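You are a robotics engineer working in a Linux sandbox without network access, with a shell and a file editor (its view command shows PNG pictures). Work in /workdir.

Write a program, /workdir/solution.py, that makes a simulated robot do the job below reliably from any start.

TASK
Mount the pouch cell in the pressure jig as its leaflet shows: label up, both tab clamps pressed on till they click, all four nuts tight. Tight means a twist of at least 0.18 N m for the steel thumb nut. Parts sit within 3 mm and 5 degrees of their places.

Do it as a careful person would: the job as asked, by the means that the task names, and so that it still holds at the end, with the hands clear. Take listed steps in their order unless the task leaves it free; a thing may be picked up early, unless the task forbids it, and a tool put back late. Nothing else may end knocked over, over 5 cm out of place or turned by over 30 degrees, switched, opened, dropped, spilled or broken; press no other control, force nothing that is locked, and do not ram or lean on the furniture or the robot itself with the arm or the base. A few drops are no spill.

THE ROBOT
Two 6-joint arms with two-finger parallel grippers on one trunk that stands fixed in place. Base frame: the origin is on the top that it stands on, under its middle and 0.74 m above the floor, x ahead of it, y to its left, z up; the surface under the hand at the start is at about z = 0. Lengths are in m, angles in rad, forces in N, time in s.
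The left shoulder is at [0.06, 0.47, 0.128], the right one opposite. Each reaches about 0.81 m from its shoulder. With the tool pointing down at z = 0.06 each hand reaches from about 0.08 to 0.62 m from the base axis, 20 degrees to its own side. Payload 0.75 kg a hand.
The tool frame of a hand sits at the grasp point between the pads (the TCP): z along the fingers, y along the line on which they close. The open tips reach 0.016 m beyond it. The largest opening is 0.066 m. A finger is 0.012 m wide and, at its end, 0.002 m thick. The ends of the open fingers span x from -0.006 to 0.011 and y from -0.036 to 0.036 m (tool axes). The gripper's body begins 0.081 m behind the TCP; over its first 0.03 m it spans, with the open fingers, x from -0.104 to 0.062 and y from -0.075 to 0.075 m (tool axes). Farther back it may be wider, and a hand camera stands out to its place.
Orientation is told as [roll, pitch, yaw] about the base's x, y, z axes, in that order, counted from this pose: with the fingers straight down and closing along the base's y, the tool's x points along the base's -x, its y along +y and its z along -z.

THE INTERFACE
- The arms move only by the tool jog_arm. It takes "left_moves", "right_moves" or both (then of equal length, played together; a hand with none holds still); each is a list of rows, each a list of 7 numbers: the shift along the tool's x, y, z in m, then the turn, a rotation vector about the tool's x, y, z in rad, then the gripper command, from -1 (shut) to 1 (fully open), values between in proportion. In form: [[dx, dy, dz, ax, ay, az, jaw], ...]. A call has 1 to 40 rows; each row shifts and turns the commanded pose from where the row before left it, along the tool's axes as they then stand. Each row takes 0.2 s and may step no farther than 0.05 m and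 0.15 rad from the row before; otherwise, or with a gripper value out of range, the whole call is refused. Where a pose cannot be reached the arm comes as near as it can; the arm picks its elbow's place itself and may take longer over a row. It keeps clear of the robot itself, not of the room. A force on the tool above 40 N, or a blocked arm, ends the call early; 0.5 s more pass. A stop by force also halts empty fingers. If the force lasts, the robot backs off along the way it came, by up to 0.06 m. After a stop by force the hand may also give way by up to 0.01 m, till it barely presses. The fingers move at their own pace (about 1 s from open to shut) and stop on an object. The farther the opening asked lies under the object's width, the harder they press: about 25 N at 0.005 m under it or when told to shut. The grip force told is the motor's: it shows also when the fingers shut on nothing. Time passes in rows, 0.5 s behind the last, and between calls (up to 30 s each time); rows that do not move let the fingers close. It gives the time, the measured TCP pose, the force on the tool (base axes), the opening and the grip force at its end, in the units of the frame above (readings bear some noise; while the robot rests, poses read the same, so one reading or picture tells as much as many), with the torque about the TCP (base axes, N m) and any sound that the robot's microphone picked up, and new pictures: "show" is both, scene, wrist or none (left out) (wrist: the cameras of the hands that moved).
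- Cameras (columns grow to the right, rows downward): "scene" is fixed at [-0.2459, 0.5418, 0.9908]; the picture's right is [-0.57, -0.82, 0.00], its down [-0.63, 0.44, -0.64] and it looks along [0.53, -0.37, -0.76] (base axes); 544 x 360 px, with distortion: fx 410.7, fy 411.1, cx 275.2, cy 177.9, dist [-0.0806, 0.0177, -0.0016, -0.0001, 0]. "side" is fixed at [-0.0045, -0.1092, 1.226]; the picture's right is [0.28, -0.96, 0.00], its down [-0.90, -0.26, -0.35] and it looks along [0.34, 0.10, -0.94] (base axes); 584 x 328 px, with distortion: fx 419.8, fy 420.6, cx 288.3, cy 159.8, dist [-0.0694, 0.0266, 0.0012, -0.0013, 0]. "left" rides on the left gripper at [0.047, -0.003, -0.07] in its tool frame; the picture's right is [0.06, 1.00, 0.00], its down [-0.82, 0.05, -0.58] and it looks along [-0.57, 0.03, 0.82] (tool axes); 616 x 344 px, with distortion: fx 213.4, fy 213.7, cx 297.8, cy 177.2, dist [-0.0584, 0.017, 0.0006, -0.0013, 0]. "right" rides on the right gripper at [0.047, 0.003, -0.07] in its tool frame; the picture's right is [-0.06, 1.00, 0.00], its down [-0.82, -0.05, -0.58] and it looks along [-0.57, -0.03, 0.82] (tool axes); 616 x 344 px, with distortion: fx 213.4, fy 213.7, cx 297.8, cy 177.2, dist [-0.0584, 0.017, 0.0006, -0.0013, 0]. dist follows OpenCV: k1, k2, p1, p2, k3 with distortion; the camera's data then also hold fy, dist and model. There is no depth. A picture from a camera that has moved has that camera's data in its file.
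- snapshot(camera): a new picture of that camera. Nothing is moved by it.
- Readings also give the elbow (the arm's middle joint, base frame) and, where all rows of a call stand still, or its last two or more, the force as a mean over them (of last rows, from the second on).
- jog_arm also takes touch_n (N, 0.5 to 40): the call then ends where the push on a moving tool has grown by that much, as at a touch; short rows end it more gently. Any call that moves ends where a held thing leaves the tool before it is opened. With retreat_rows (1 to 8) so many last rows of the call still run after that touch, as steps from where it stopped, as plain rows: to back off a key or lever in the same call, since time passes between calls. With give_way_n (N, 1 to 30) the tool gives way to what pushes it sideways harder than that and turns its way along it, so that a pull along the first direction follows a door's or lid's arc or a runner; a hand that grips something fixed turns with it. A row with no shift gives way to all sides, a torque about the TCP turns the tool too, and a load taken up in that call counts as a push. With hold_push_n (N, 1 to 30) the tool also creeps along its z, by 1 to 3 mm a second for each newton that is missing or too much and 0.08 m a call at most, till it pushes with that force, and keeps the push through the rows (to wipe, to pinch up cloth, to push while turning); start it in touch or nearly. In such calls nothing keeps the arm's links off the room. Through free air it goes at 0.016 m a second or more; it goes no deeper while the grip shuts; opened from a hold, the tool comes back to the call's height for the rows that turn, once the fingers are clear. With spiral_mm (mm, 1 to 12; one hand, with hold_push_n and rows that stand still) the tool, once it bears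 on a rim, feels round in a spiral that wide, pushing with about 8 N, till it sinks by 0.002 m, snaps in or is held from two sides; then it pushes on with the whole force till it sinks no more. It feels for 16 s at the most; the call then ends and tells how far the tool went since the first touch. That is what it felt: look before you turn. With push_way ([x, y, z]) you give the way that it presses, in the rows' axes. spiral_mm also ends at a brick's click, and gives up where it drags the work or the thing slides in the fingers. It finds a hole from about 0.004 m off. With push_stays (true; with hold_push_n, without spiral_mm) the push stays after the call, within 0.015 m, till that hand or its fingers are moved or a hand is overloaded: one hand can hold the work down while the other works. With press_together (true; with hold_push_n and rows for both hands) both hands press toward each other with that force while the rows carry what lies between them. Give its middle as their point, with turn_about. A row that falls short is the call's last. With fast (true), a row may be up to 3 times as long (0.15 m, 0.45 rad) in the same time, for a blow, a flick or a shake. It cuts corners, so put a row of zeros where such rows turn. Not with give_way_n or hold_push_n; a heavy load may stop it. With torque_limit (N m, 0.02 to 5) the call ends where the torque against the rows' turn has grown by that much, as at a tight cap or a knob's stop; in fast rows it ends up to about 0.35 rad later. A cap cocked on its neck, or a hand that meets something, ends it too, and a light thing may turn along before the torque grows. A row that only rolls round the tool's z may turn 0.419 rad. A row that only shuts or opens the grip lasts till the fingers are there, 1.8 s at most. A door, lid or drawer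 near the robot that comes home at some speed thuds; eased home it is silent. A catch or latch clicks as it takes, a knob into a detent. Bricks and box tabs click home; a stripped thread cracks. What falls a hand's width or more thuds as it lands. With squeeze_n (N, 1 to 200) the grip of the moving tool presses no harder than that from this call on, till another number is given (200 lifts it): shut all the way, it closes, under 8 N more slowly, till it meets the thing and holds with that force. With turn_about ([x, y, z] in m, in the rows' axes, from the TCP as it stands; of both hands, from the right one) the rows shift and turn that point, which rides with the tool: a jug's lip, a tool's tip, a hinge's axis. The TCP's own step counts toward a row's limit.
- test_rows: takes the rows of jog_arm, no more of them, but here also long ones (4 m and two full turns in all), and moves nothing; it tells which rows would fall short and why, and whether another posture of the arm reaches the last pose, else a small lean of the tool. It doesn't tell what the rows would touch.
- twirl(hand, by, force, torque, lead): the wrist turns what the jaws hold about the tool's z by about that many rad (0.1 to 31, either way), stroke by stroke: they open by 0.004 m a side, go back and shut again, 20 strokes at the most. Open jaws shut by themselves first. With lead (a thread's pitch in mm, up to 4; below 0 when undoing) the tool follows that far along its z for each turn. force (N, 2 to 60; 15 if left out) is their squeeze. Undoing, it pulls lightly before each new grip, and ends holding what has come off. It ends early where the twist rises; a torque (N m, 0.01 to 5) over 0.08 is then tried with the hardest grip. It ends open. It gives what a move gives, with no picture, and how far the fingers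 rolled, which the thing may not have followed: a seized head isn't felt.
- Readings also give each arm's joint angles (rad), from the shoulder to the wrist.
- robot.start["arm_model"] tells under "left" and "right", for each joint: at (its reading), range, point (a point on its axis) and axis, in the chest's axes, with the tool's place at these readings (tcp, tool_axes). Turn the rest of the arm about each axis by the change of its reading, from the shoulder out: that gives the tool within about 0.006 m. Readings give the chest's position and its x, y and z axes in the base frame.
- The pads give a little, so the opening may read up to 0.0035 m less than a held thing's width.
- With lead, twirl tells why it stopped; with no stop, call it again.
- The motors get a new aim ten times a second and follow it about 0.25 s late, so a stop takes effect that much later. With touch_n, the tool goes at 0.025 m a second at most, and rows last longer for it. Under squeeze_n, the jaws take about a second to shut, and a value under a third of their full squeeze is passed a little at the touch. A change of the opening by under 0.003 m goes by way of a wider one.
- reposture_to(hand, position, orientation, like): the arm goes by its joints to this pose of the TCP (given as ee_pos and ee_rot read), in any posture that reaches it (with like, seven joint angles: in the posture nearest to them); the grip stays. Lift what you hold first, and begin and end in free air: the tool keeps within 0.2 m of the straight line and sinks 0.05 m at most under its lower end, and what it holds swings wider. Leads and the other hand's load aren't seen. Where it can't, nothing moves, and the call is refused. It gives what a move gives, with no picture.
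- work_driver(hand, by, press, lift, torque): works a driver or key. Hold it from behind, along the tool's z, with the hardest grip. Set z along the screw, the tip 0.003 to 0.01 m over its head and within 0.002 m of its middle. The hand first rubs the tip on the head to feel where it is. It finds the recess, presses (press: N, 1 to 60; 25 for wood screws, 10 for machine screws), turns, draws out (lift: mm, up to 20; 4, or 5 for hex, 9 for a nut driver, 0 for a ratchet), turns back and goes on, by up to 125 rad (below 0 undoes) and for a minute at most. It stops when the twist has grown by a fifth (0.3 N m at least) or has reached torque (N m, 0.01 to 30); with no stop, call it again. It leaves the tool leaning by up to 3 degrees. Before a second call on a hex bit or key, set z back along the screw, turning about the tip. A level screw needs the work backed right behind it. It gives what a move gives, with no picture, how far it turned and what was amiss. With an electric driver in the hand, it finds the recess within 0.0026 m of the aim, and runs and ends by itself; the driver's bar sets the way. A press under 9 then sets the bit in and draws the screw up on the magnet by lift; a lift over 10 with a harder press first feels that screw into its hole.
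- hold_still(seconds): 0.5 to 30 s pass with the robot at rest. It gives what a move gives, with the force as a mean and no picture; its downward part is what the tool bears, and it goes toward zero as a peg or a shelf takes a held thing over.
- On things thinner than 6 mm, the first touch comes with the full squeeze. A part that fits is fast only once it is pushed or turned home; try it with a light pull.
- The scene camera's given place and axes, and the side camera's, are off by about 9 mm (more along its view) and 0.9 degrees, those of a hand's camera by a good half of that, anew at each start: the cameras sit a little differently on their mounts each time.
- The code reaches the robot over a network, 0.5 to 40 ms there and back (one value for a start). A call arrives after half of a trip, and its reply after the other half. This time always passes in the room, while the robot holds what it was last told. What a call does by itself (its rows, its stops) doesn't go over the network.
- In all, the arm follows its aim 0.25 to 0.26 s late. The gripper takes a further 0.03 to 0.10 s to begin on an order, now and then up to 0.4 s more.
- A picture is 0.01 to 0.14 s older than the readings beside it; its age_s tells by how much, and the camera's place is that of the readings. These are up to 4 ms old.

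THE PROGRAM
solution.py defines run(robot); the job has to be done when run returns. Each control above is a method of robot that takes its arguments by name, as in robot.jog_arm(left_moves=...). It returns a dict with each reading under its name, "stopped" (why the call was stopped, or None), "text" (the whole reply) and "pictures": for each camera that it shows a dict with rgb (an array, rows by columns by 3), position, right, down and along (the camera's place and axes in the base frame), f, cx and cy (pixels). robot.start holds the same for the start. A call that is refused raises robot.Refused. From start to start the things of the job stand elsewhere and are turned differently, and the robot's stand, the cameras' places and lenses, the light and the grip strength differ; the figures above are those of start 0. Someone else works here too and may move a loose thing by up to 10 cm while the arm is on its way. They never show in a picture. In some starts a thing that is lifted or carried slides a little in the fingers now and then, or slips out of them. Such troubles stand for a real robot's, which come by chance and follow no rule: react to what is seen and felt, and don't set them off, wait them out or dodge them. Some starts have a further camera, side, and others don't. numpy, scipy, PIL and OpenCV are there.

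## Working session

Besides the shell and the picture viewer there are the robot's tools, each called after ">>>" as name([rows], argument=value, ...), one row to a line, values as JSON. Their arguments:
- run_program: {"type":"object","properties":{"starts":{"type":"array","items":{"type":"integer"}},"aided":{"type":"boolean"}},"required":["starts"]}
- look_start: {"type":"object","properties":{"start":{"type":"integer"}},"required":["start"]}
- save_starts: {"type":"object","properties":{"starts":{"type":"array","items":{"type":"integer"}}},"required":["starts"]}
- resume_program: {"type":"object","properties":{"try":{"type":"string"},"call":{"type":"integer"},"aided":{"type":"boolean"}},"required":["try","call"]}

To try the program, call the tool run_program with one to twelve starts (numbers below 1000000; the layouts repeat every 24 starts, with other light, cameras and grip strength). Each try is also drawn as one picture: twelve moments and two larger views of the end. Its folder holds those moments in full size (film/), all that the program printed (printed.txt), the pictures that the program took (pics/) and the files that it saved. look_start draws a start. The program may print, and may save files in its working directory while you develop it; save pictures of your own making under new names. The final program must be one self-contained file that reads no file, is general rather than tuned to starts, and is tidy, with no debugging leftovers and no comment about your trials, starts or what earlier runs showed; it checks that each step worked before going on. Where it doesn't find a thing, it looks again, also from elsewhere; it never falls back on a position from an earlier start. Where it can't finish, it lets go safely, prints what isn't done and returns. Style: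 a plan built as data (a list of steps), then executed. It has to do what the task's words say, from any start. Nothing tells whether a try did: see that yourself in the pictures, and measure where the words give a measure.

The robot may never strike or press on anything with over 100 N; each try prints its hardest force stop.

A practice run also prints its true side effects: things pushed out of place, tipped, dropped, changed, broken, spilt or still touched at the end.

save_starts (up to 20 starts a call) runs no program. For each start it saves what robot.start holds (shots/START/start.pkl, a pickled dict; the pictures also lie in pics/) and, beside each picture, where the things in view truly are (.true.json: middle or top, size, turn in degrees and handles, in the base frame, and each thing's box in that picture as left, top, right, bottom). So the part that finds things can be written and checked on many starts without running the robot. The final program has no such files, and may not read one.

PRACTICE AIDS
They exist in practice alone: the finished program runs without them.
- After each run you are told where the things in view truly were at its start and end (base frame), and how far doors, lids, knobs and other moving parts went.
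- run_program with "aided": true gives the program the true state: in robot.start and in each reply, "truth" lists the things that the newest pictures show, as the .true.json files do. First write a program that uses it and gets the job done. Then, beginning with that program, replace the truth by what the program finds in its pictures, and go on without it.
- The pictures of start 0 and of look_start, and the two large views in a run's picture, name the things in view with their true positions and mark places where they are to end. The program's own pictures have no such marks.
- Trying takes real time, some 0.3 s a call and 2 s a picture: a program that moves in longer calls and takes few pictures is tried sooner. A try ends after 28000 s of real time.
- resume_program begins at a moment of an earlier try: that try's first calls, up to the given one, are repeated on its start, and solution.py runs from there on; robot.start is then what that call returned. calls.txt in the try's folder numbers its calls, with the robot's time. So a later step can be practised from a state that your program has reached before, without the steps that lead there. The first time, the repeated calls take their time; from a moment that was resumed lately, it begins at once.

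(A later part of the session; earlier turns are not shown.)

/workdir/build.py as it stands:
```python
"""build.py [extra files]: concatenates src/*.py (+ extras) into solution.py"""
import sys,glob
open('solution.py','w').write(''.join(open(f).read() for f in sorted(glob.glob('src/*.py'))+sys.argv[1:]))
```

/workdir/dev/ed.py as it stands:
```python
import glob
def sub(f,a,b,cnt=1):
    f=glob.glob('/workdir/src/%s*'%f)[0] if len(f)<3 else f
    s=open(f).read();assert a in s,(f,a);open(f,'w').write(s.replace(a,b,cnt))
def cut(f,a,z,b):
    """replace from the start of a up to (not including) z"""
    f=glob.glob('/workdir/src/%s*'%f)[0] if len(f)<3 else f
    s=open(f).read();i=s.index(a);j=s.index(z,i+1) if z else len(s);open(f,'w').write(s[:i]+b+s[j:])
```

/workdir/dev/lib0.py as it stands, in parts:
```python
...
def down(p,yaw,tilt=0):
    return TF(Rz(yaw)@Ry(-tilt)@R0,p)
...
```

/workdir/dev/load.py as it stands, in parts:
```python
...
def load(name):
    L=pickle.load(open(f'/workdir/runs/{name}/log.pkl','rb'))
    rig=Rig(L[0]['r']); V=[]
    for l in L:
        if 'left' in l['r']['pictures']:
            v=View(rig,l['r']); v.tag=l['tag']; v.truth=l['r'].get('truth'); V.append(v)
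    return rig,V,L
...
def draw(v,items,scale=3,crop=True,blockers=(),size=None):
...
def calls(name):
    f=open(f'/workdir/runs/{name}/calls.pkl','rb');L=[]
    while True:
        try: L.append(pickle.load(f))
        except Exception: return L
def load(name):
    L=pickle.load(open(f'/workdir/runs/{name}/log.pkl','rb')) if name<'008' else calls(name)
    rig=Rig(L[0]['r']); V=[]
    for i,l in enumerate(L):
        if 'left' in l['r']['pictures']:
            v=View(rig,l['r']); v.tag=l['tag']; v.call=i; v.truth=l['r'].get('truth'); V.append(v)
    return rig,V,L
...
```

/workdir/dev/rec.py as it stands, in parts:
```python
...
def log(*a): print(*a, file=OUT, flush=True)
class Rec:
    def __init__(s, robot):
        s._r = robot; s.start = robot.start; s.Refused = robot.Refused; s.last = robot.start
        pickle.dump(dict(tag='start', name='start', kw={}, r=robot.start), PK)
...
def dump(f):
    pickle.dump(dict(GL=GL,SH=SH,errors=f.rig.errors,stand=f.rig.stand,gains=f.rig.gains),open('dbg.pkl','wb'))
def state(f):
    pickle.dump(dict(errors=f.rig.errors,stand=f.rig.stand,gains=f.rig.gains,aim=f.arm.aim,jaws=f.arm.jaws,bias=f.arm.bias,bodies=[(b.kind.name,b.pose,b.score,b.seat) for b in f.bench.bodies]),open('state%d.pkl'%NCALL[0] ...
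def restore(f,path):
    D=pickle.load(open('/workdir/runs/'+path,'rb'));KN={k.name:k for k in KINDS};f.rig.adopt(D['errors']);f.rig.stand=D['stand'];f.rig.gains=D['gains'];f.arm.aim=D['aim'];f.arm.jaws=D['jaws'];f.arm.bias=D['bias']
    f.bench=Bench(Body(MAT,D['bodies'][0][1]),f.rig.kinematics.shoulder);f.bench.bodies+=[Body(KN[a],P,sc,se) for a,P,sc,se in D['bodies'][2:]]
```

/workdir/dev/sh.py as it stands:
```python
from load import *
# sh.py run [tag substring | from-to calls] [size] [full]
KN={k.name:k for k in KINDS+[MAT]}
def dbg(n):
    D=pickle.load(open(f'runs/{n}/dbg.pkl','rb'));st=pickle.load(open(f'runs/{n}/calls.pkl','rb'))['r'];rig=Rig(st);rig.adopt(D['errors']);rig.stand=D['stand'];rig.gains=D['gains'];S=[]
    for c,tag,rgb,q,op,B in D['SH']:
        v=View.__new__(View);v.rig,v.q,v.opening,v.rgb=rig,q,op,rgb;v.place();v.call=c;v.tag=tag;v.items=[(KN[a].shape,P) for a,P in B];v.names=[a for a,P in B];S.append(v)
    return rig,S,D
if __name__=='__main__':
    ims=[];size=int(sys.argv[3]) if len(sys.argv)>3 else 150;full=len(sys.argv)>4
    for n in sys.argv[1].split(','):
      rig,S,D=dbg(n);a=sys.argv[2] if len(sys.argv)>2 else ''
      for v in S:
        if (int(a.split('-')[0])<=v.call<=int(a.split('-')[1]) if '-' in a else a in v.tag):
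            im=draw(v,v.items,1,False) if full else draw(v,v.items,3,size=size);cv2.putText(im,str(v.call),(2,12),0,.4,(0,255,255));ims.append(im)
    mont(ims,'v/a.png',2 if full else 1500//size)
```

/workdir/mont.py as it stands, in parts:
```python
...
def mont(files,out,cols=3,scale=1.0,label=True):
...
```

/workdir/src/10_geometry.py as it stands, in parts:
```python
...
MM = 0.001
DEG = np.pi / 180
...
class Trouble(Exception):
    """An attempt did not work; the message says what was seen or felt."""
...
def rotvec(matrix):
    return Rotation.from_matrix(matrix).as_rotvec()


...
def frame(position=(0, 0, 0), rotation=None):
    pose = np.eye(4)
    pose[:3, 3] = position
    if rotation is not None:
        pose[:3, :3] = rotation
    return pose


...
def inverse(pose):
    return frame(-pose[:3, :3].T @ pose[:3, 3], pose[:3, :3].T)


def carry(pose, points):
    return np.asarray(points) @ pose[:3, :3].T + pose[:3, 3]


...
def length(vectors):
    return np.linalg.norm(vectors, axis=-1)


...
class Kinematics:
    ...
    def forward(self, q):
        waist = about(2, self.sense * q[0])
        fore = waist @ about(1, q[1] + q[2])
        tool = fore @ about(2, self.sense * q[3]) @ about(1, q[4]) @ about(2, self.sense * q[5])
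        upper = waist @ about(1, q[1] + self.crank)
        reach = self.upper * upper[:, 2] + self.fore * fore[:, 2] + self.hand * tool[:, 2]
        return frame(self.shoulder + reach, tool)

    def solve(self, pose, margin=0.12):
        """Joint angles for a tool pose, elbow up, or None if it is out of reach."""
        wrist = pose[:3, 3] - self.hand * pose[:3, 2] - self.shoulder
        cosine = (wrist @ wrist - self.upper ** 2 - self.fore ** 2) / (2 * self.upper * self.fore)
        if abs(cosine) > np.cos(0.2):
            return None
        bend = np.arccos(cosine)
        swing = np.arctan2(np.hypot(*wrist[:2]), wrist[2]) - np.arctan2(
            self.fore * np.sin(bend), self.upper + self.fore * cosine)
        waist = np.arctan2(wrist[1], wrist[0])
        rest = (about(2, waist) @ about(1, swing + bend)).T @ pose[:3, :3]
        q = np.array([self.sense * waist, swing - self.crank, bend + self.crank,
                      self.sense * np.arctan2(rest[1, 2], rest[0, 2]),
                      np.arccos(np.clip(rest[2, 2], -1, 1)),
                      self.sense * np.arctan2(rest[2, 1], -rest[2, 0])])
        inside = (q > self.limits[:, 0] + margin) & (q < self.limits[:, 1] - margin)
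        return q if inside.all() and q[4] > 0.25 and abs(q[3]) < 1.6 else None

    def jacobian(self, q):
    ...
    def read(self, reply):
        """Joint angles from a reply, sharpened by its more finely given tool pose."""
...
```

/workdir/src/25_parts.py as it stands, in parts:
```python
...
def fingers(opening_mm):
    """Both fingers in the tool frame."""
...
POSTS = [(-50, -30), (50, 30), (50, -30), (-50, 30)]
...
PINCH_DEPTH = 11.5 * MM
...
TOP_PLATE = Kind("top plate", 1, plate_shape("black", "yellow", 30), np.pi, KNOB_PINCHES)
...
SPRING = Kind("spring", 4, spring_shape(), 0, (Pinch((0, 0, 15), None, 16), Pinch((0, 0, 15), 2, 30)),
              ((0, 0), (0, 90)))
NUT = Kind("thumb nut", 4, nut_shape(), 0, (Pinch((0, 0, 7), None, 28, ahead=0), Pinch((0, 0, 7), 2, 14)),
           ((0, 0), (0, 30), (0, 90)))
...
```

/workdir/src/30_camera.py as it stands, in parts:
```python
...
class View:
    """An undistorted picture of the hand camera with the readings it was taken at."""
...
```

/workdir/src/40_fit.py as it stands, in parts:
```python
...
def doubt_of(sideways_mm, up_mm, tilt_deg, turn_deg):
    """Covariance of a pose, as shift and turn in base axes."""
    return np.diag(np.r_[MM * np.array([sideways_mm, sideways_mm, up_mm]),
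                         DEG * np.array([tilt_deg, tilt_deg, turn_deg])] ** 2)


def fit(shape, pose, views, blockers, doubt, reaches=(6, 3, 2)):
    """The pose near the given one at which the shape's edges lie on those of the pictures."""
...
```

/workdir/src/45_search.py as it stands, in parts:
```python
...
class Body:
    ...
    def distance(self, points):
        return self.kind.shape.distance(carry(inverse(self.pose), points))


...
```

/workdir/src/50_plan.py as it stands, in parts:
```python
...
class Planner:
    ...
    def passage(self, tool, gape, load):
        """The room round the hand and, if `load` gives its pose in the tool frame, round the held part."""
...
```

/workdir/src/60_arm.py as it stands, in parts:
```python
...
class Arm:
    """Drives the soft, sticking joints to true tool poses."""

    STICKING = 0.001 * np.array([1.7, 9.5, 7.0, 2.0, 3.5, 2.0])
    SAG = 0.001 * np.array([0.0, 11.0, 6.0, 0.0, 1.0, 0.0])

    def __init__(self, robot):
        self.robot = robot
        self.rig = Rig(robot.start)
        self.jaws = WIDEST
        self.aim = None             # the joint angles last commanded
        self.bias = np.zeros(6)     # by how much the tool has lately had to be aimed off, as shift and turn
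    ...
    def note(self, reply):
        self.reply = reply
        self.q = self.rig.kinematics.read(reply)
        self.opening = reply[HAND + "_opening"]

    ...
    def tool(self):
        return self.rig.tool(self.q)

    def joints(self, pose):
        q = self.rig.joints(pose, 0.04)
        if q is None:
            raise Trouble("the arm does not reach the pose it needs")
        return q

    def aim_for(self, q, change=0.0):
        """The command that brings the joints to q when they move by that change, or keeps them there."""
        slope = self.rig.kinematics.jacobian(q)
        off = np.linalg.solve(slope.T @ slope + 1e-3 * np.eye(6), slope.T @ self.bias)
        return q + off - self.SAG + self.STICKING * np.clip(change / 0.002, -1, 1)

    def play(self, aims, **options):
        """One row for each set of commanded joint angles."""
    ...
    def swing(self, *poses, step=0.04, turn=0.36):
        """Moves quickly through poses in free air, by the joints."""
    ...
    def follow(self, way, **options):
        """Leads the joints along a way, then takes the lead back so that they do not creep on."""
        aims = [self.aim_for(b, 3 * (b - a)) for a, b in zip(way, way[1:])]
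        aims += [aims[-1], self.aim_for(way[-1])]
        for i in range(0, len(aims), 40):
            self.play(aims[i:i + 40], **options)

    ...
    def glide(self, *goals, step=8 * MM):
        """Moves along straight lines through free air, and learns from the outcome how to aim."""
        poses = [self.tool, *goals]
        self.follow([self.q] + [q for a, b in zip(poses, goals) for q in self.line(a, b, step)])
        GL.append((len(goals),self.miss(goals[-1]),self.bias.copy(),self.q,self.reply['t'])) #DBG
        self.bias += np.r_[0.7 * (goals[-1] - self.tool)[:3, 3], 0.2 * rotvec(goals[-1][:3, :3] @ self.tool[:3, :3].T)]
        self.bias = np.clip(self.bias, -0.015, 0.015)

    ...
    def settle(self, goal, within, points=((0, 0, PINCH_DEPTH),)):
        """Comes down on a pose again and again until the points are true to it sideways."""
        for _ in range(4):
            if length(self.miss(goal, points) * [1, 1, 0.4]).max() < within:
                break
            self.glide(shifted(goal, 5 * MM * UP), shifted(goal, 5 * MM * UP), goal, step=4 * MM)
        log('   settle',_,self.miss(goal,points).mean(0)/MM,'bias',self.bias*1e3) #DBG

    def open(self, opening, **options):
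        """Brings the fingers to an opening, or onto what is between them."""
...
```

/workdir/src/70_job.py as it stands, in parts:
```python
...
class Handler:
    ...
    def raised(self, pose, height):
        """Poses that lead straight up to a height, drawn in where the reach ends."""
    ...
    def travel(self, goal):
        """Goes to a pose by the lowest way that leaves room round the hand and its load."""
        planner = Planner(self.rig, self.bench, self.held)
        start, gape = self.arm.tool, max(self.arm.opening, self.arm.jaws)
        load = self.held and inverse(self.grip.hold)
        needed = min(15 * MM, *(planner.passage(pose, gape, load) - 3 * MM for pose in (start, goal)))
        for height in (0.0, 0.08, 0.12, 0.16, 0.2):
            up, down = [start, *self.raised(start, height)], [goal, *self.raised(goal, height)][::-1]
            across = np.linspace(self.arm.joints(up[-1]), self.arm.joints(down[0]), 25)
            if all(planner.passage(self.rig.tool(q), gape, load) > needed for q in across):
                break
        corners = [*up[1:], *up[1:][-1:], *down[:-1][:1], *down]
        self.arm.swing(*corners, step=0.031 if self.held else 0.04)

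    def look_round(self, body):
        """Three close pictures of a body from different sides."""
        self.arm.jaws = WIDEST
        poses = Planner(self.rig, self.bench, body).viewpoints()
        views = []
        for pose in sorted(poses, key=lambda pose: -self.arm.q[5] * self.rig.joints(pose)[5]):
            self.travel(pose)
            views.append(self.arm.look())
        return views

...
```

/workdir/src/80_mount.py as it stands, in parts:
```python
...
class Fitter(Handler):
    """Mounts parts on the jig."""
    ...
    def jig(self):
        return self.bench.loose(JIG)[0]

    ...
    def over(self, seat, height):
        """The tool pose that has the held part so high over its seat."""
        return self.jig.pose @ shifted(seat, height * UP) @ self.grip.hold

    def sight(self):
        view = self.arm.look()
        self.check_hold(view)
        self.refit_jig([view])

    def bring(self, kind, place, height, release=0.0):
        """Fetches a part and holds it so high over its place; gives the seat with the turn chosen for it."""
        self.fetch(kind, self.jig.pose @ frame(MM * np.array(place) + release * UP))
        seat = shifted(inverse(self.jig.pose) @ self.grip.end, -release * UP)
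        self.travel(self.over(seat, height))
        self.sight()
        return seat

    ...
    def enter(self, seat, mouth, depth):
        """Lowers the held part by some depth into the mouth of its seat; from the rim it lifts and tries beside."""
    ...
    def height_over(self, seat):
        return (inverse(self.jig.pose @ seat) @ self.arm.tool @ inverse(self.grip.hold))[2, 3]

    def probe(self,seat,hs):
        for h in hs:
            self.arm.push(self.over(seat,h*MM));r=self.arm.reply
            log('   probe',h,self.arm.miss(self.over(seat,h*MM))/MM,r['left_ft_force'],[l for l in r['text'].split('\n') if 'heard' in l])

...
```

View /workdir/v/a.png

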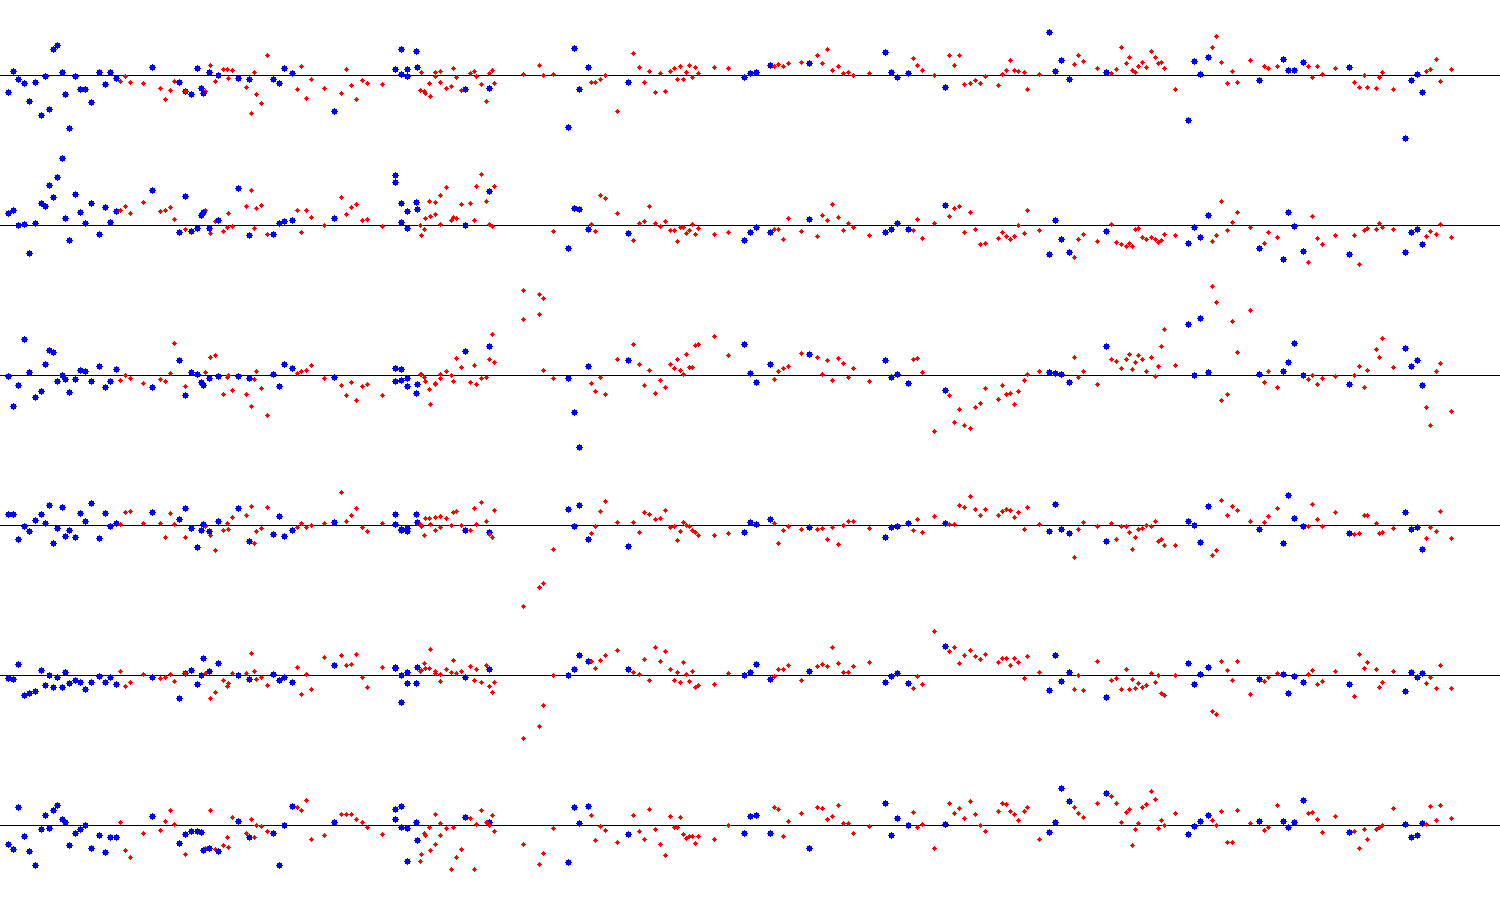

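```bash
cd /workdir && cat > dev/e1.py <<'EOF'
from ed import *
cut('60','    STICKING =','    def __init__','''    # For each joint, in rad: a fixed share and a share for each metre of reach.
    STICKING = 0.001 * np.array([[2.2, -2, 7.5, 2.3, 3.5, 2.3], [0, 33, 0, 0, 0, 0]])
    SAG = 0.001 * np.array([[0, -2, 8.5, 0, -1, 0], [0, 45, 0, 0, 0, 0]])

''')
sub('60',"        return q + off - self.SAG + self.STICKING * np.clip(change / 0.002, -1, 1)","""        load = [1, kinematics.distance(carry(kinematics.forward(q), (0, 0, -0.12)))]
        return q + off - load @ self.SAG + load @ self.STICKING * np.clip(change / 0.002, -1, 1)""")
sub('60',"        slope = self.rig.kinematics.jacobian(q)\n","        kinematics = self.rig.kinematics\n        slope = kinematics.jacobian(q)\n")
cut('60',"        self.bias += np.r_[0.7","        self.bias = np.clip","""        short, turn = (goals[-1] - self.tool)[:3, 3], rotvec(goals[-1][:3, :3] @ self.tool[:3, :3].T)
        self.bias += np.r_[short * np.clip(np.abs(short) / (2 * MM), 0.4, 0.85), 0.2 * turn]
""")
sub('10',"np.cos(0.2)","np.cos(0.1 + 1.7 * margin)")
cut('70',"            up, down = [start","    def look_round","""            up, down = self.raised(start, height), [goal, *self.raised(goal, height)][::-1]
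            across = np.linspace(self.arm.joints(up[-1]) if up else self.arm.q, self.arm.joints(down[0]), 25)
            if all(planner.passage(self.rig.tool(q), gape, load) > needed for q in across):
                break
        corners = [*up, *up[-1:], *down[:-1][:1], *down]
        self.arm.swing(*corners, step=0.031 if self.held else 0.04)

""")
EOF
python dev/e1.py; cat > dev/x6.py <<'EOF'

RES='017_start12/state37.pkl'
def say(f,what):
    r=f.arm.reply;t=[l for l in r['text'].split('\n') if not l.startswith(('left_','right_','chest','t:'))]
    P=inverse(f.jig.pose)@f.arm.tool
    log(what,r['t'],carry(P,(0,0,PINCH_DEPTH))/MM,P[:2,2]/DEG,'q5 %.2f op %.1f'%(f.arm.q[5],f.arm.opening/MM),r['left_ft_force'],r['left_torque'],r['stopped'],t)
def nuts(f,robot):
    r=robot.snapshot(camera='left');j=f.jig.pose
    log('  truth',[(t['centre'],t['yaw'],t['tilt']) for t in r['truth'] if ('nut' in t['name'] or 'jig' in t['name']) and length((t['centre']-j[:3,3])[:2])<.08])
def run(robot):
    robot=Rec(robot);f=Fitter(robot);a=f.arm
    try:
        NCALL[0]=int(RES.split('state')[1][:-4]);restore(f,RES)
        seat=f.bring(NUT,(-50,-30,83),22*MM)
        a.glide(f.over(seat,6*MM));f.sight()
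        a.settle(f.over(seat,2*MM),.5*MM)
        f.probe(seat,[0,-1,-2,-3,-4]);nuts(f,robot);say(f,'on');log('N',NCALL)
        for by in (1,2,3,6,6,12):
            a.note(robot.twirl(hand='left',by=by,lead=2));say(f,'twirl %g'%by);nuts(f,robot)
    except Exception: log(traceback.format_exc())
    dump(f)
EOF
python build.py dev/rec.py dev/x6.py
```

```text
(no output)
```

>>> resume_program(try="017_start12", call=37, aided=true)

```text
start 12: the program ran to its end; ended at 283 s after 44 calls; force stops 0; side effects: pj nut1 is still touched; picture: runs/023_start12/film.png
truly, at the start (base frame, m): jig base middle [0.346, 0.228, 0.056], turned 8.0 degrees; silicone pad middle [0.131, 0.223, 0.004], turned 117.0 degrees; silicone pad middle [0.212, 0.427, 0.01], turned 5.0 degrees; pouch cell middle [0.122, 0.339, 0.005], turned 16.0 degrees; pressure plate middle [0.368, 0.393, 0.02], turned -108.0 degrees; black top plate middle [0.475, 0.12, 0.021], turned -90.0 degrees; blue spring middle [0.261, 0.351, 0.021], turned 144.0 degrees; blue spring middle [0.391, -0.012, 0.021], turned -24.0 degrees; blue spring middle [0.526, -0.07, 0.021], turned -37.0 degrees; blue spring middle [0.4, -0.076, 0.021], turned -117.0 degrees; black tab clamp middle [0.338, -0.074, 0.016], turned 47.0 degrees; red tab clamp middle [0.511, 0.381, 0.016], turned 64.0 degrees; steel thumb nut middle [0.153, 0.099, 0.007], turned 138.0 degrees; steel thumb nut middle [0.261, -0.068, 0.013], turned -125.0 degrees; steel thumb nut middle [0.438, 0.009, 0.013], turned -141.0 degrees; steel thumb nut middle [0.323, 0.101, 0.013], turned -100.0 degrees
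truly, at the end (base frame, m): jig base middle [0.345, 0.227, 0.056], turned 8.0 degrees; silicone pad middle [0.131, 0.223, 0.004], turned 117.0 degrees; silicone pad middle [0.212, 0.427, 0.01], turned 5.0 degrees; pouch cell middle [0.122, 0.339, 0.005], turned 16.0 degrees; pressure plate middle [0.368, 0.393, 0.02], turned -108.0 degrees; black top plate middle [0.475, 0.12, 0.021], turned -90.0 degrees; blue spring middle [0.261, 0.351, 0.021], turned 144.0 degrees; blue spring middle [0.391, -0.012, 0.021], turned -24.0 degrees; blue spring middle [0.526, -0.07, 0.021], turned -37.0 degrees; blue spring middle [0.4, -0.076, 0.021], turned -117.0 degrees; black tab clamp middle [0.338, -0.074, 0.016], turned 47.0 degrees; red tab clamp middle [0.511, 0.381, 0.016], turned 64.0 degrees; steel thumb nut middle [0.153, 0.099, 0.007], turned 138.0 degrees; steel thumb nut middle [0.297, 0.213, 0.106], turned 82.0 degrees; steel thumb nut middle [0.438, 0.009, 0.013], turned -141.0 degrees; steel thumb nut middle [0.323, 0.101, 0.013], turned -100.0 degrees
```

```bash
cd /workdir; cat runs/023_start12/log.txt | cut -c1-600
```

```text
 inspect thumb nut [250.8 -74.6  13.2] moved [ 0.  -0.2  0.3] lean 0 score 0.67
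 plan 0.3 None
  confirm [0.1 0.  0.1] 0.56
  confirm [-0.3 -0.   0.1] 0.57
   settle 3 [ 0.6 -0.   0.8] bias [-1.4 -0.5  0.9 -2.1 -0.4 -1. ]
  closed 26.9 19.2N
  hold [ 0.2 -0.9  0.4] [-1.  0.  0.] 0.42 open 26.9
  hold [-0.2 -0.1 -0.1] [-0.   0.5 -0. ] 0.45 open 26.9
  jig [ 0.2 -0.1 -0.2] [ 0.  0. -0.] 0.57
  hold [-0.1 -0.2  0. ] [-0.6  0.4  0. ] 0.45 open 26.9
  jig [-0.2  0.1  0.3] [0.  0.  0.1] 0.58
   settle 3 [-0.5 -0.1 -0.2] bias [-0.5 -0.  -0.2 -1.3 -0.3 -3.1]
   probe 0 [ 0.2 -1.2  0.5] [1.0, -0.8, -0.9] []
   probe -1 [ 0.3 -0.8  0.4] [1.0, -1.0, 0.0] []
   probe -2 [ 0.4 -0.5 -0.7] [-2.2, 2.5, -2.9] []
   probe -3 [ 0.5 -0.8 -0. ] [4.4, -4.7, 1.8] []
   probe -4 [ 0.6 -1.1  0.3] [0.9, -1.7, 0.3] []
  truth [([0.346, 0.227, 0.056], 8.0, 0), ([0.298, 0.213, 0.108], -109.0, 0)]
on 77.6 [-49.8 -31.   87.9] [-0.4  1.6] q5 -0.06 op 26.6 [0.9, -1.7, 0.3] [0.04, -0.11, -0.01] None ["left joints allow a turn about the tool's z of: [2.967, -2.967]"]
N [69]
twirl 1 83.7 [-50.4 -30.8  87.9] [-0.5  1.7] q5 -1.06 op 41.4 [-1.2, 1.4, -2.1] [-0.13, 0.03, 0.04] None ['fingers rolled: 0.995', 'strokes: 1']
  truth [([0.346, 0.227, 0.056], 8.0, 0), ([0.297, 0.213, 0.108], -167.0, 0)]
twirl 2 100.4 [-49.9 -30.8  87.9] [-0.5  1.6] q5 -1.99 op 41.8 [-2.6, 3.2, -1.5] [-0.15, -0.05, 0.04] None ['fingers rolled: 2.007', 'strokes: 3']
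  truth [([0.346, 0.227, 0.056], 8.0, 0), ([0.297, 0.213, 0.107], 82.0, 0)]
twirl 3 142.4 [-51.6 -29.9  87.6] [-0.3  2.1] q5 -2.55 op 59.5 [2.7, -3.6, 1.5] [0.12, 0.19, 0.07] None ['fingers rolled: 3.002', 'strokes: 4']
  truth [([0.346, 0.227, 0.056], 8.0, 0), ([0.297, 0.213, 0.107], -91.0, 0)]
twirl 6 212.6 [-49.6 -29.2  83.6] [0.7 3.2] q5 -3.06 op 65.9 [0.6, -1.8, 2.2] [-0.03, 0.0, 0.01] None ['fingers rolled: 3.176', 'strokes: 3']
  truth [([0.345, 0.227, 0.056], 8.0, 0), ([0.297, 0.213, 0.106], 98.0, 0)]
twirl 6 248.3 [-51.8 -29.   83.4] [0.7 3.5] q5 -2.83 op 25.8 [1.2, -2.7, 0.6] [-0.02, 0.22, 0.11] the arm has no room for the strokes ['fingers rolled: 0.262', 'strokes: 3', 'stopped: the arm has no room for the strokes']
  truth [([0.345, 0.227, 0.056], 8.0, 0), ([0.297, 0.213, 0.106], 84.0, 0)]
twirl 12 283.3 [-52.  -28.3  83.8] [1.4 4. ] q5 -3.02 op 27.4 [5.3, -7.0, 2.2] [0.1, 0.16, 0.06] the arm has no room for the strokes ['fingers rolled: 0.052', 'strokes: 3', 'stopped: the arm has no room for the strokes']
  truth [([0.345, 0.227, 0.056], 8.0, 0), ([0.297, 0.213, 0.106], 82.0, 0)]
```

```bash
cd /workdir && cat > dev/x6.py <<'EOF'

RES='022_start12/state384.pkl'
def say(f,what):
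    r=f.arm.reply;t=[l for l in r['text'].split('\n') if not l.startswith(('left','right_','chest','t:'))]
    P=inverse(f.jig.pose)@f.arm.tool
    log(what,r['t'],carry(P,(0,0,PINCH_DEPTH))/MM,P[:2,2]/DEG,'q5 %.2f lag %.3f op %.1f'%(f.arm.q[5],f.arm.aim[5]-f.arm.q[5],f.arm.opening/MM),r['left_ft_force'],r['left_torque'],r['stopped'],t)
def nuts(f,robot):
    r=robot.snapshot(camera='left');j=f.jig.pose
    log('  truth',NCALL,[(t['name'][:5],t['centre'],t['yaw'],t['tilt']) for t in r['truth'] if ('nut' in t['name'] or 'jig' in t['name'] or 'top' in t['name']) and length((t['centre']-j[:3,3])[:2])<.08])
def run(robot):
    robot=Rec(robot);f=Fitter(robot);a=f.arm
    try:
        NCALL[0]=int(RES.split('state')[1][:-4]);restore(f,RES);a.bias[2]=0
        for m,k,p in [*[('thread_on',SPRING,(*p,34.5)) for p in POSTS[2:]],('thread_on',TOP_PLATE,(0,0,64.5))]:
            TAG[0]=k.name;log('==',k.name,NCALL,robot.last['t']);getattr(f,m)(k,p);state(f)
        TAG[0]='nut'
        seat=f.bring(NUT,(-50,-30,79),26*MM)
        a.glide(f.over(seat,10*MM));f.sight()
        f.enter(seat,4*MM,4*MM)
        f.probe(seat,[-1,-2]);nuts(f,robot);say(f,'on');log('N',NCALL)
        h=f.height_over(seat)
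        def at(h,roll): return np.r_[a.joints(f.over(seat,h))[:5],roll]
        for n in range(12):
            a.open(.022)
            if h>-5*MM:
                h2=h-(a.q[5]+2.75)*1.25*MM/6.283
                a.follow(np.linspace(at(h,a.q[5]),at(h2,-2.75),int((a.q[5]+2.75)/.42)+2),fast=True);h=h2;say(f,'stroke h%.1f'%(h/MM))
            else:
                for i in range(6):
                    h2=h-.9*1.25*MM/6.283
                    a.play([a.aim_for(q) for q in np.linspace(at(h,2.75-.9*i),at(h2,2.75-.9*i-.9),8)[1:]]);h=h2;say(f,' part h%.1f'%(h/MM))
                    if abs(a.reply['left_torque'][2])>.3: nuts(f,robot);raise Trouble('tight')
            a.open(.036);nuts(f,robot)
            a.follow(np.linspace(at(h,a.q[5]),at(h,2.75),15),fast=True);state(f)
    except Exception: log(traceback.format_exc())
    dump(f)
EOF
python build.py dev/rec.py dev/x6.py
```

```text
(no output)
```

>>> resume_program(try="022_start12", call=384, aided=true)

```text
start 12: the program ran to its end; ended at 877 s after 235 calls; force stops 0; side effects: pj nut1 is still touched; picture: runs/024_start12/film.png
truly, at the start (base frame, m): jig base middle [0.346, 0.228, 0.056], turned 8.0 degrees; silicone pad middle [0.131, 0.223, 0.004], turned 117.0 degrees; silicone pad middle [0.212, 0.427, 0.01], turned 5.0 degrees; pouch cell middle [0.122, 0.339, 0.005], turned 16.0 degrees; pressure plate middle [0.368, 0.393, 0.02], turned -108.0 degrees; black top plate middle [0.475, 0.12, 0.021], turned -90.0 degrees; blue spring middle [0.261, 0.351, 0.021], turned 144.0 degrees; blue spring middle [0.391, -0.012, 0.021], turned -24.0 degrees; blue spring middle [0.526, -0.07, 0.021], turned -37.0 degrees; blue spring middle [0.4, -0.076, 0.021], turned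 -117.0 degrees; black tab clamp middle [0.338, -0.074, 0.016], turned 47.0 degrees; red tab clamp middle [0.511, 0.381, 0.016], turned 64.0 degrees; steel thumb nut middle [0.153, 0.099, 0.007], turned 138.0 degrees; steel thumb nut middle [0.261, -0.068, 0.013], turned -125.0 degrees; steel thumb nut middle [0.438, 0.009, 0.013], turned -141.0 degrees; steel thumb nut middle [0.323, 0.101, 0.013], turned -100.0 degrees
truly, at the end (base frame, m): jig base middle [0.348, 0.225, 0.056], turned 10.0 degrees; pouch cell middle [0.347, 0.23, 0.035], turned 9.0 degrees; pressure plate middle [0.344, 0.247, 0.062], turned -170.0 degrees; black top plate middle [0.343, 0.246, 0.102], turned -170.0 degrees; blue spring middle [0.3, 0.209, 0.069], turned 136.0 degrees; blue spring middle [0.398, 0.226, 0.075], turned 8.0 degrees; blue spring middle [0.29, 0.268, 0.069], turned -42.0 degrees; blue spring middle [0.388, 0.285, 0.075], turned -88.0 degrees; black tab clamp middle [0.34, 0.177, 0.04], turned 10.0 degrees; red tab clamp middle [0.373, 0.174, 0.04], turned 9.0 degrees; steel thumb nut middle [0.153, 0.099, 0.007], turned 138.0 degrees; steel thumb nut middle [0.3, 0.209, 0.1], turned 34.0 degrees; steel thumb nut middle [0.438, 0.009, 0.013], turned -141.0 degrees; steel thumb nut middle [0.323, 0.101, 0.013], turned -100.0 degrees; jig kit board middle [0.375, 0.21, 0.01], turned -90.0 degrees; grey t-shirt middle [0.37, -0.468, 0.03], its own corners (two of the hem, then the upper outer ends) [[0.424, -0.538, 0.005], [0.407, -0.556, 0.006], [0.341, -0.51, 0.005], [0.358, -0.532, 0.005]], the middle of its top edge [0.337, -0.41, 0.032], 14% lying open
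```

```bash
cd /workdir; grep -v 'confirm\|jig \[' runs/024_start12/log.txt | cut -c1-300
```

```text
== spring [384] 517.9
 inspect spring [381.7 -20.7  21.5] moved [0.1 0.3 0.1] lean 0 score 0.49
 plan None 0.1
   settle 3 [ 0.2  0.4 -0.4] bias [-1.6  0.7  1.4 -3.  -2.3 -3.5]
  closed 14.8 20.0N
  hold [ 1.9 -1.4  0.4] [ 3.2 -3.7  0. ] 0.37 open 14.8
  hold [-0.1  0.3  0.4] [2.2 1.5 0. ] 0.43 open 14.8
 inspect spring [169.4   0.2  15.4] moved [-0.2  0.6  0.9] lean 0 score 0.60
 plan 0.0 None
   settle 2 [-0.6  0.3 -0.3] bias [-0.7  2.8 -1.5  0.9 -0.1 -2.2]
  closed 15.1 20.0N
  hold [-0.2 -0.2  0.8] [ 0.7 -0.3 -0. ] 0.67 open 15.1
  hold [ 0.  -0.1  0.7] [ 0.  -0.9 -0. ] 0.57 open 15.1
  hold [-0.1  0.   0.2] [ 0.1 -0.2  0. ] 0.58 open 15.1
   settle 2 [ 0.2  0.2 -0.5] bias [-0.8  0.4 -1.2  0.6 -0.2 -3.9]
   enter [0. 0.] [ 0.5 -0.8  0.6] [5.5, -4.6, 1.2]
   probe 4 [-0.1 -0.2  1.1] [0.3, -0.1, -0.5] []
   probe 0 [-0.2 -0.4  0.9] [1.3, 0.0, 0.2] []
   probe -1.5 [-0.1 -0.4  2.4] [1.6, -1.3, 3.3] []
 VERIFY [ 0.  -0.2  1. ] [0.1 0.1 0. ] 0.56
== spring [439] 595.6
 inspect spring [515.8 -81.7  21.2] moved [ 0.2 -0.3  0.1] lean 0 score 0.63
 plan None 1.8
   settle 2 [0.4 0.5 0.5] bias [-0.4  1.3 -1.5 -0.4 -1.3 -2.9]
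  closed 14.2 20.2N
  hold [-0.7  0.   0.2] [-0.6  0.3  0. ] 0.52 open 14.2
  hold [-0.1 -0.1  0.1] [ 0.8  0.1 -0. ] 0.56 open 14.2
 inspect spring [170.7  -1.7  15.5] moved [-0.3 -0.5 -0.7] lean 0 score 0.65
 plan 0.0 None
   settle 3 [ 0.1 -0.3 -0.5] bias [-2.   3.  -2.7  2.9  0.9 -4.7]
  closed 14.9 19.4N
  hold [0.4 0.4 0.5] [ 0.  -0.7  0. ] 0.69 open 14.9
  hold [-0.1 -0.   0.4] [ 0.  -0.4  0. ] 0.59 open 14.9
  hold [0.  0.  0.2] [ 0.1 -0.2 -0. ] 0.54 open 14.9
   settle 1 [-0.5 -0.1 -0.4] bias [-1.   2.7 -2.1  4.3  0.8 -3.6]
   enter [0. 0.] [-0.6  0.2  0.2] [-1.0, 1.8, -4.1]
   probe 4 [-0.9  0.5 -1. ] [-1.1, 1.5, -2.2] []
   probe 0 [-0.4  0.1  1.2] [-3.8, 3.5, 0.9] []
   probe -1.5 [-0.  -0.2  2.4] [-1.1, 1.3, 4.6] []
 VERIFY [ 0.1 -0.4  0.8] [-0.3  0.2  0. ] 0.60
== top plate [494] 674.0
 inspect top plate [468.5 109.5  10.3] moved [0.3 0.1 0.6] lean 0 score 0.65
 plan 0.1 None
   settle 3 [-0.2  0.  -1. ] bias [ 1.2  2.6  1.   2.9 -3.6 -2.3]
  closed 21.6 19.7N
  hold [ 0.2  0.1 -0.2] [ 0.1 -0.1 -0.1] 0.49 open 21.6
  hold [ 0.1 -0.1 -0. ] [0.  0.1 0.1] 0.53 open 21.6
  hold [-0.  0. -0.] [ 0. -0. -0.] 0.51 open 21.6
   settle 3 [ 0.2  0.2 -0.6] bias [ 0.5  0.9  0.5  1.6 -4.4 -3.8]
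   enter [0. 0.] [ 0.7 -0.3 -0.7] [2.2, -1.0, -1.5]
   probe 4 [ 0.4 -0.6  0.5] [3.0, -1.7, -2.6] []
   probe 0 [ 0.6 -0.6  0.2] [3.1, -3.1, -1.4] []
   probe -1.5 [ 0.2 -0.5  0.8] [0.3, -0.9, -0.3] []
 VERIFY [ 0.6 -0.5 -0.4] [ 0.   0.2 -0.1] 0.72
 inspect thumb nut [250.7 -74.6  13.3] moved [-0.1 -0.1  0.5] lean 0 score 0.66
 plan 0.2 None
   settle 2 [ 0.3 -0.3 -0.9] bias [-0.2  1.7 -1.2  1.1 -3.3 -2.4]
  closed 27.2 19.1N
  hold [-0.   1.3  0.3] [ 0.4  0.4 -0. ] 0.40 open 27.2
  hold [-0.3 -0.   0.5] [ 0.3  0.7 -0. ] 0.51 open 27.2
  hold [-0.1 -0.1  0.1] [-0.1  0.2 -0. ] 0.50 open 27.2
   settle 3 [ 0.2 -0.5  0.4] bias [-0.1  1.8 -1.   3.3 -3.  -4.1]
   enter [0. 0.] [0.2 0.7 1.1] [-1.2, 1.9, 0.4]
   probe -1 [0.1 0.7 2.1] [-1.0, 1.0, 1.0] []
   probe -2 [0.4 0.5 2.4] [-1.8, 2.3, 4.9] []
  truth [556] [('jig b', [0.346, 0.228, 0.056], 8.0, 0), ('black', [0.344, 0.25, 0.101], -172.0, 0), ('steel', [0.298, 0.213, 0.108], -96.0, 0), ('jig k', [0.375, 0.21, 0.01], -90.0, 0)]
on 761.6 [-49.5 -30.3  85.4] [-0.4 -1.4] q5 -0.10 lag -0.001 op 27.2 [-1.8, 2.3, 4.9] [-0.13, 0.07, 0.02] None []
N [556]
stroke h-0.1 766.2 [-50.  -29.8  85.2] [-0.5 -1.2] q5 -2.74 lag -0.012 op 27.2 [-3.7, 5.5, -3.9] [-0.25, -0.06, 0.05] None []
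  truth [561] [('jig b', [0.346, 0.228, 0.056], 8.0, 0), ('black', [0.344, 0.25, 0.101], -172.0, 0), ('steel', [0.298, 0.213, 0.107], 114.0, 0), ('jig k', [0.375, 0.21, 0.01], -90.0, 0)]
stroke h-1.2 777.8 [-49.8 -29.9  85.1] [-0.5 -1.2] q5 -2.75 lag -0.002 op 27.0 [-2.1, 2.3, 1.6] [0.03, 0.03, 0.06] None []
  truth [567] [('jig b', [0.346, 0.228, 0.056], 8.0, 0), ('black', [0.344, 0.25, 0.101], -172.0, 0), ('steel', [0.298, 0.213, 0.106], 162.0, 0), ('jig k', [0.375, 0.21, 0.01], -90.0, 0)]
stroke h-2.3 789.7 [-47.8 -31.2  83.9] [-0.1 -1.7] q5 -2.74 lag -0.011 op 25.4 [0.9, 0.2, -0.4] [-0.01, 0.05, 0.04] None []
  truth [573] [('jig b', [0.346, 0.228, 0.056], 8.0, 0), ('black', [0.344, 0.25, 0.101], -172.0, 0), ('steel', [0.298, 0.213, 0.105], -137.0, 0), ('jig k', [0.375, 0.21, 0.01], -90.0, 0)]
stroke h-3.4 801.1 [-49.3 -30.2  82.5] [-0.3 -1.4] q5 -2.75 lag -0.006 op 25.2 [-1.4, 0.1, 2.4] [0.01, 0.11, 0.09] None []
  truth [579] [('jig b', [0.346, 0.228, 0.056], 8.0, 0), ('black', [0.344, 0.249, 0.101], -172.0, 0), ('steel', [0.298, 0.213, 0.104], -92.0, 0), ('jig k', [0.375, 0.21, 0.01], -90.0, 0)]
stroke h-4.5 812.5 [-49.  -30.7  81.5] [-0.3 -1.6] q5 -2.74 lag -0.009 op 25.5 [-4.8, 4.3, -0.7] [-0.18, -0.15, 0.01] None []
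  truth [585] [('jig b', [0.346, 0.227, 0.056], 8.0, 0), ('black', [0.344, 0.249, 0.101], -172.0, 0), ('steel', [0.298, 0.213, 0.103], -46.0, 0), ('jig k', [0.375, 0.21, 0.01], -90.0, 0)]
stroke h-5.6 824.0 [-49.3 -30.5  79.8] [-0.4 -1.5] q5 -2.74 lag -0.011 op 25.5 [1.8, -0.4, 4.0] [0.14, 0.25, 0.07] None []
  truth [591] [('jig b', [0.346, 0.227, 0.056], 8.0, 0), ('black', [0.344, 0.249, 0.101], -172.0, 0), ('steel', [0.298, 0.213, 0.102], -2.0, 0), ('jig k', [0.375, 0.21, 0.01], -90.0, 0)]
 part h-5.8 833.7 [-49.8 -30.8  79.7] [-0.4 -1.5] q5 1.86 lag -0.010 op 25.5 [-2.0, 2.0, 1.3] [0.01, -0.02, 0.04] None []
 part h-6.0 835.6 [-50.3 -30.1  79.7] [-0.5 -1.3] q5 0.96 lag -0.012 op 25.5 [1.0, -1.6, 2.4] [0.13, 0.06, 0.01] None []
 part h-6.2 837.6 [-49.9 -29.9  79.6] [-0.5 -1.3] q5 0.06 lag -0.013 op 25.5 [-3.0, 3.2, 2.1] [0.02, 0.15, 0.07] None []
 part h-6.3 839.5 [-49.3 -29.8  79.4] [-0.5 -1.3] q5 -0.84 lag -0.010 op 25.5 [0.9, -0.6, 3.1] [0.21, 0.3, 0.07] None []
 part h-6.5 841.4 [-49.  -29.9  79.3] [-0.4 -1.3] q5 -1.74 lag -0.011 op 25.5 [-1.5, 1.0, 0.8] [0.34, 0.23, 0.02] None []
 part h-6.7 843.5 [-49.3 -30.4  79. ] [-0.3 -1.3] q5 -2.64 lag -0.009 op 25.5 [1.3, -0.2, 1.7] [0.11, 0.16, 0.03] None []
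  truth [602] [('jig b', [0.347, 0.227, 0.056], 8.0, 0), ('black', [0.344, 0.249, 0.101], -172.0, 0), ('steel', [0.298, 0.213, 0.101], 49.0, 0), ('jig k', [0.375, 0.21, 0.01], -90.0, 0)]
 part h-6.9 853.5 [-50.1 -31.1  78.9] [-0.4 -1.5] q5 1.86 lag -0.012 op 25.6 [-3.2, 2.3, 0.4] [-0.02, -0.08, 0.01] None []
 part h-7.1 855.4 [-50.4 -30.5  78.8] [-0.5 -1.3] q5 0.96 lag -0.013 op 25.6 [-0.6, -0.9, 0.2] [-0.07, -0.05, 0.05] None []
 part h-7.2 857.3 [-50.3 -29.8  78.6] [-0.5 -1.2] q5 0.06 lag -0.009 op 25.5 [-1.8, 1.7, -0.4] [0.08, 0.07, 0.05] None []
 part h-7.4 859.3 [-49.5 -29.6  78.3] [-0.5 -1.2] q5 -0.84 lag -0.010 op 25.5 [-1.6, 1.4, 0.1] [0.24, 0.24, 0.1] None []
 part h-7.6 861.2 [-49.2 -29.6  78.1] [-0.4 -1.2] q5 -1.73 lag -0.020 op 25.5 [0.7, -1.7, 0.0] [0.29, 0.19, 0.15] None []
 part h-7.8 863.1 [-49.2 -29.9  78.1] [-0.5 -1.3] q5 -2.63 lag -0.019 op 25.5 [0.9, -1.3, 0.1] [0.23, 0.16, 0.14] None []
  truth [613] [('jig b', [0.346, 0.228, 0.056], 8.0, 0), ('black', [0.343, 0.249, 0.101], -172.0, 2), ('steel', [0.298, 0.213, 0.1], 98.0, 0), ('jig k', [0.375, 0.21, 0.01], -90.0, 0)]
 part h-7.9 872.9 [-50.4 -30.4  78.4] [-0.6 -1.3] q5 1.87 lag -0.019 op 26.3 [0.1, -2.2, 2.8] [0.04, -0.06, 0.18] None []
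 part h-8.1 875.4 [-58.9 -30.7  78.3] [-1.7 -0.6] q5 0.98 lag -0.032 op 23.9 [-6.1, 0.9, 8.3] [0.4, 0.21, 0.29] None []

right_gripper_force: 0.0
right_joint angles: [0.002, -0.061, 0.0, 1.548, 0.0, 1.674, 0.0]
right_elbow: [0.1012, -0.4707, 0.4326]
left joints allow a turn about the tool's z of: [3.665, -2.269]
chest position: [-0.0002, -0.0, 0.1282]
chest axes: [[1.0, 0.0, 0.0], [0.0, 1.0, 0.0], [0.0, 0.0, 1.0]]
stopped in row 4 (left hand): the held thing left the tool; the commanded pose is now the measured one
Traceback (most recent call last):
  File "solution.py", line 1606, in run
    a.play([a.aim_for(q) for q in np.linspace(at(h,2.75-.9*i),at(h2,2.75-.9*i-.9),8)[1:]]);h=h2;say(f,' part h%.1f'%(h/MM))
    ~~~~~~^^^^^^^^^^^^^^^^^^^^^^^^^^^^^^^^^^^^^^^^^^^^^^^^^^^^^^^^^^^^^^^^^^^^^^^^^^^^^^^^
  File "solution.py", line 1189, in play
    raise Trouble("the arm did not get through: " + (self.reply["stopped"] or "out of reach"))
<run_path>.Trouble: the arm did not get through: stopped in row 4 (left hand): the held thing left the tool; the commanded pose is now the measured one
```

```bash
cd /workdir && cat > dev/n1.py <<'EOF'
from sh import *
n=sys.argv[1];rig,S,D=dbg(n);L=calls(n);st=pickle.load(open(sorted(glob.glob(f'runs/{n}/state*'))[-1],'rb'));J=[P for a,P,_,_ in st['bodies'] if a=='jig base'][0];ims=[]
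for i in range(int(sys.argv[2]),len(L)):
    r=L[i]['r'];q=rig.kinematics.read(r);T=inverse(J)@rig.tool(q);p=carry(T,(0,0,PINCH_DEPTH))
    if L[i]['name']=='snapshot':
        v=View(rig,r);P=J@frame([-.05,-.03,p[2]-.007]);P=fit(NUT.shape,P,[v],[],doubt_of(3,3,.5,1),(12,6,3,2));print('   nut in tool',carry(inverse(v.tool)@P,(0,0,.007))/MM)
        ims.append(draw(v,[(NUT.shape,P),(fingers(round(v.opening/MM)),v.tool)],3,False)[330:730,650:1150])
    else: print(i,'q5 %.2f op %.1f'%(q[5],r['left_opening']/MM),'post in tool',carry(inverse(T),[-.05,-.03,p[2]])[:2]/MM)
mont(ims[:9],'v/a.png',3)
EOF
python dev/n1.py 024_start12 170
```

```text
170 q5 -0.10 op 27.2 post in tool [ 0.2 -0.2]
171 q5 -0.10 op 27.2 post in tool [ 0.5 -0.3]
   nut in tool [-0.   0.1 11.2]
173 q5 -0.10 op 27.2 post in tool [ 0.5 -0.4]
174 q5 -0.10 op 27.2 post in tool [ 0.5 -0.4]
175 q5 -2.74 op 27.2 post in tool [0.1 0.2]
176 q5 -2.74 op 36.2 post in tool [-0.2  0.1]
   nut in tool [ 0.1 -0.  11.5]
178 q5 2.74 op 36.2 post in tool [ 0.1 -0. ]
179 q5 2.75 op 26.7 post in tool [0.  0.3]
180 q5 2.75 op 26.7 post in tool [0.  0.3]
181 q5 -2.75 op 27.0 post in tool [-0.1  0.2]
182 q5 -2.75 op 36.0 post in tool [-0.4  0.3]
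   nut in tool [-0.1  0.  12.4]
184 q5 2.75 op 36.0 post in tool [-1.   0.8]
185 q5 2.75 op 26.5 post in tool [-1.1  0. ]
186 q5 2.75 op 26.5 post in tool [-1. -0.]
187 q5 -2.74 op 25.4 post in tool [-2.5  0.1]
188 q5 -2.74 op 36.6 post in tool [-2.4 -0. ]
   nut in tool [-2.4 -0.  12.4]
190 q5 2.74 op 36.6 post in tool [-0.8  0.4]
191 q5 2.75 op 25.2 post in tool [-0.8  0.1]
192 q5 2.75 op 25.2 post in tool [-0.8  0.1]
193 q5 -2.75 op 25.2 post in tool [-0.7  0.2]
194 q5 -2.75 op 36.2 post in tool [-0.7  0.3]
   nut in tool [-0.5  0.1 11.7]
196 q5 2.75 op 36.2 post in tool [-1.4  0.7]
197 q5 2.75 op 25.5 post in tool [-1.2  0.3]
198 q5 2.75 op 25.5 post in tool [-1.3  0.3]
199 q5 -2.74 op 25.5 post in tool [-1.2 -0. ]
200 q5 -2.75 op 36.3 post in tool [-1.7 -0.2]
   nut in tool [-1.6 -0.2 12. ]
202 q5 2.75 op 36.3 post in tool [-0.7  0.8]
203 q5 2.76 op 25.5 post in tool [-0.8  0.3]
204 q5 2.76 op 25.5 post in tool [-0.8  0.3]
205 q5 -2.74 op 25.5 post in tool [-0.9 -0. ]
206 q5 -2.74 op 36.5 post in tool [-1.2 -0.1]
   nut in tool [-1.1 -0.2 11.6]
208 q5 2.75 op 36.5 post in tool [-0.8  0.7]
209 q5 2.75 op 25.5 post in tool [-0.9  0.4]
210 q5 2.75 op 25.5 post in tool [-0.9  0.4]
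211 q5 1.86 op 25.5 post in tool [-0.5  0.6]
212 q5 0.96 op 25.5 post in tool [-0.3  0.1]
213 q5 0.06 op 25.5 post in tool [-0.  -0.1]
214 q5 -0.84 op 25.5 post in tool [-0.3 -0.6]
215 q5 -1.74 op 25.5 post in tool [-0.9 -0.3]
216 q5 -2.64 op 25.5 post in tool [-0.8 -0. ]
217 q5 -2.65 op 36.2 post in tool [-0.8 -0.2]
   nut in tool [-0.8  0.  11.8]
219 q5 2.75 op 36.2 post in tool [-1.   0.5]
220 q5 2.75 op 25.5 post in tool [-1.   0.3]
221 q5 2.75 op 25.5 post in tool [-0.9  0.2]
222 q5 1.86 op 25.6 post in tool [-0.9  0.6]
223 q5 0.96 op 25.6 post in tool [-0.4  0.5]
224 q5 0.06 op 25.5 post in tool [-0.4  0.1]
225 q5 -0.84 op 25.5 post in tool [-0.5 -0.4]
226 q5 -1.73 op 25.5 post in tool [-0.9  0. ]
227 q5 -2.63 op 25.5 post in tool [-0.6  0.4]
228 q5 -2.65 op 35.5 post in tool [-0.7  0.4]
   nut in tool [-1.1  0.2 12.1]
230 q5 2.74 op 35.5 post in tool [-0.4  0.7]
231 q5 2.75 op 26.3 post in tool [-0.4  0.1]
232 q5 2.75 op 26.3 post in tool [-0.4  0.1]
233 q5 1.87 op 26.3 post in tool [-0.6 -0. ]
234 q5 0.98 op 23.9 post in tool [-8.9  0.5]
235 q5 0.68 op 23.8 post in tool [-5.6  3.7]
```

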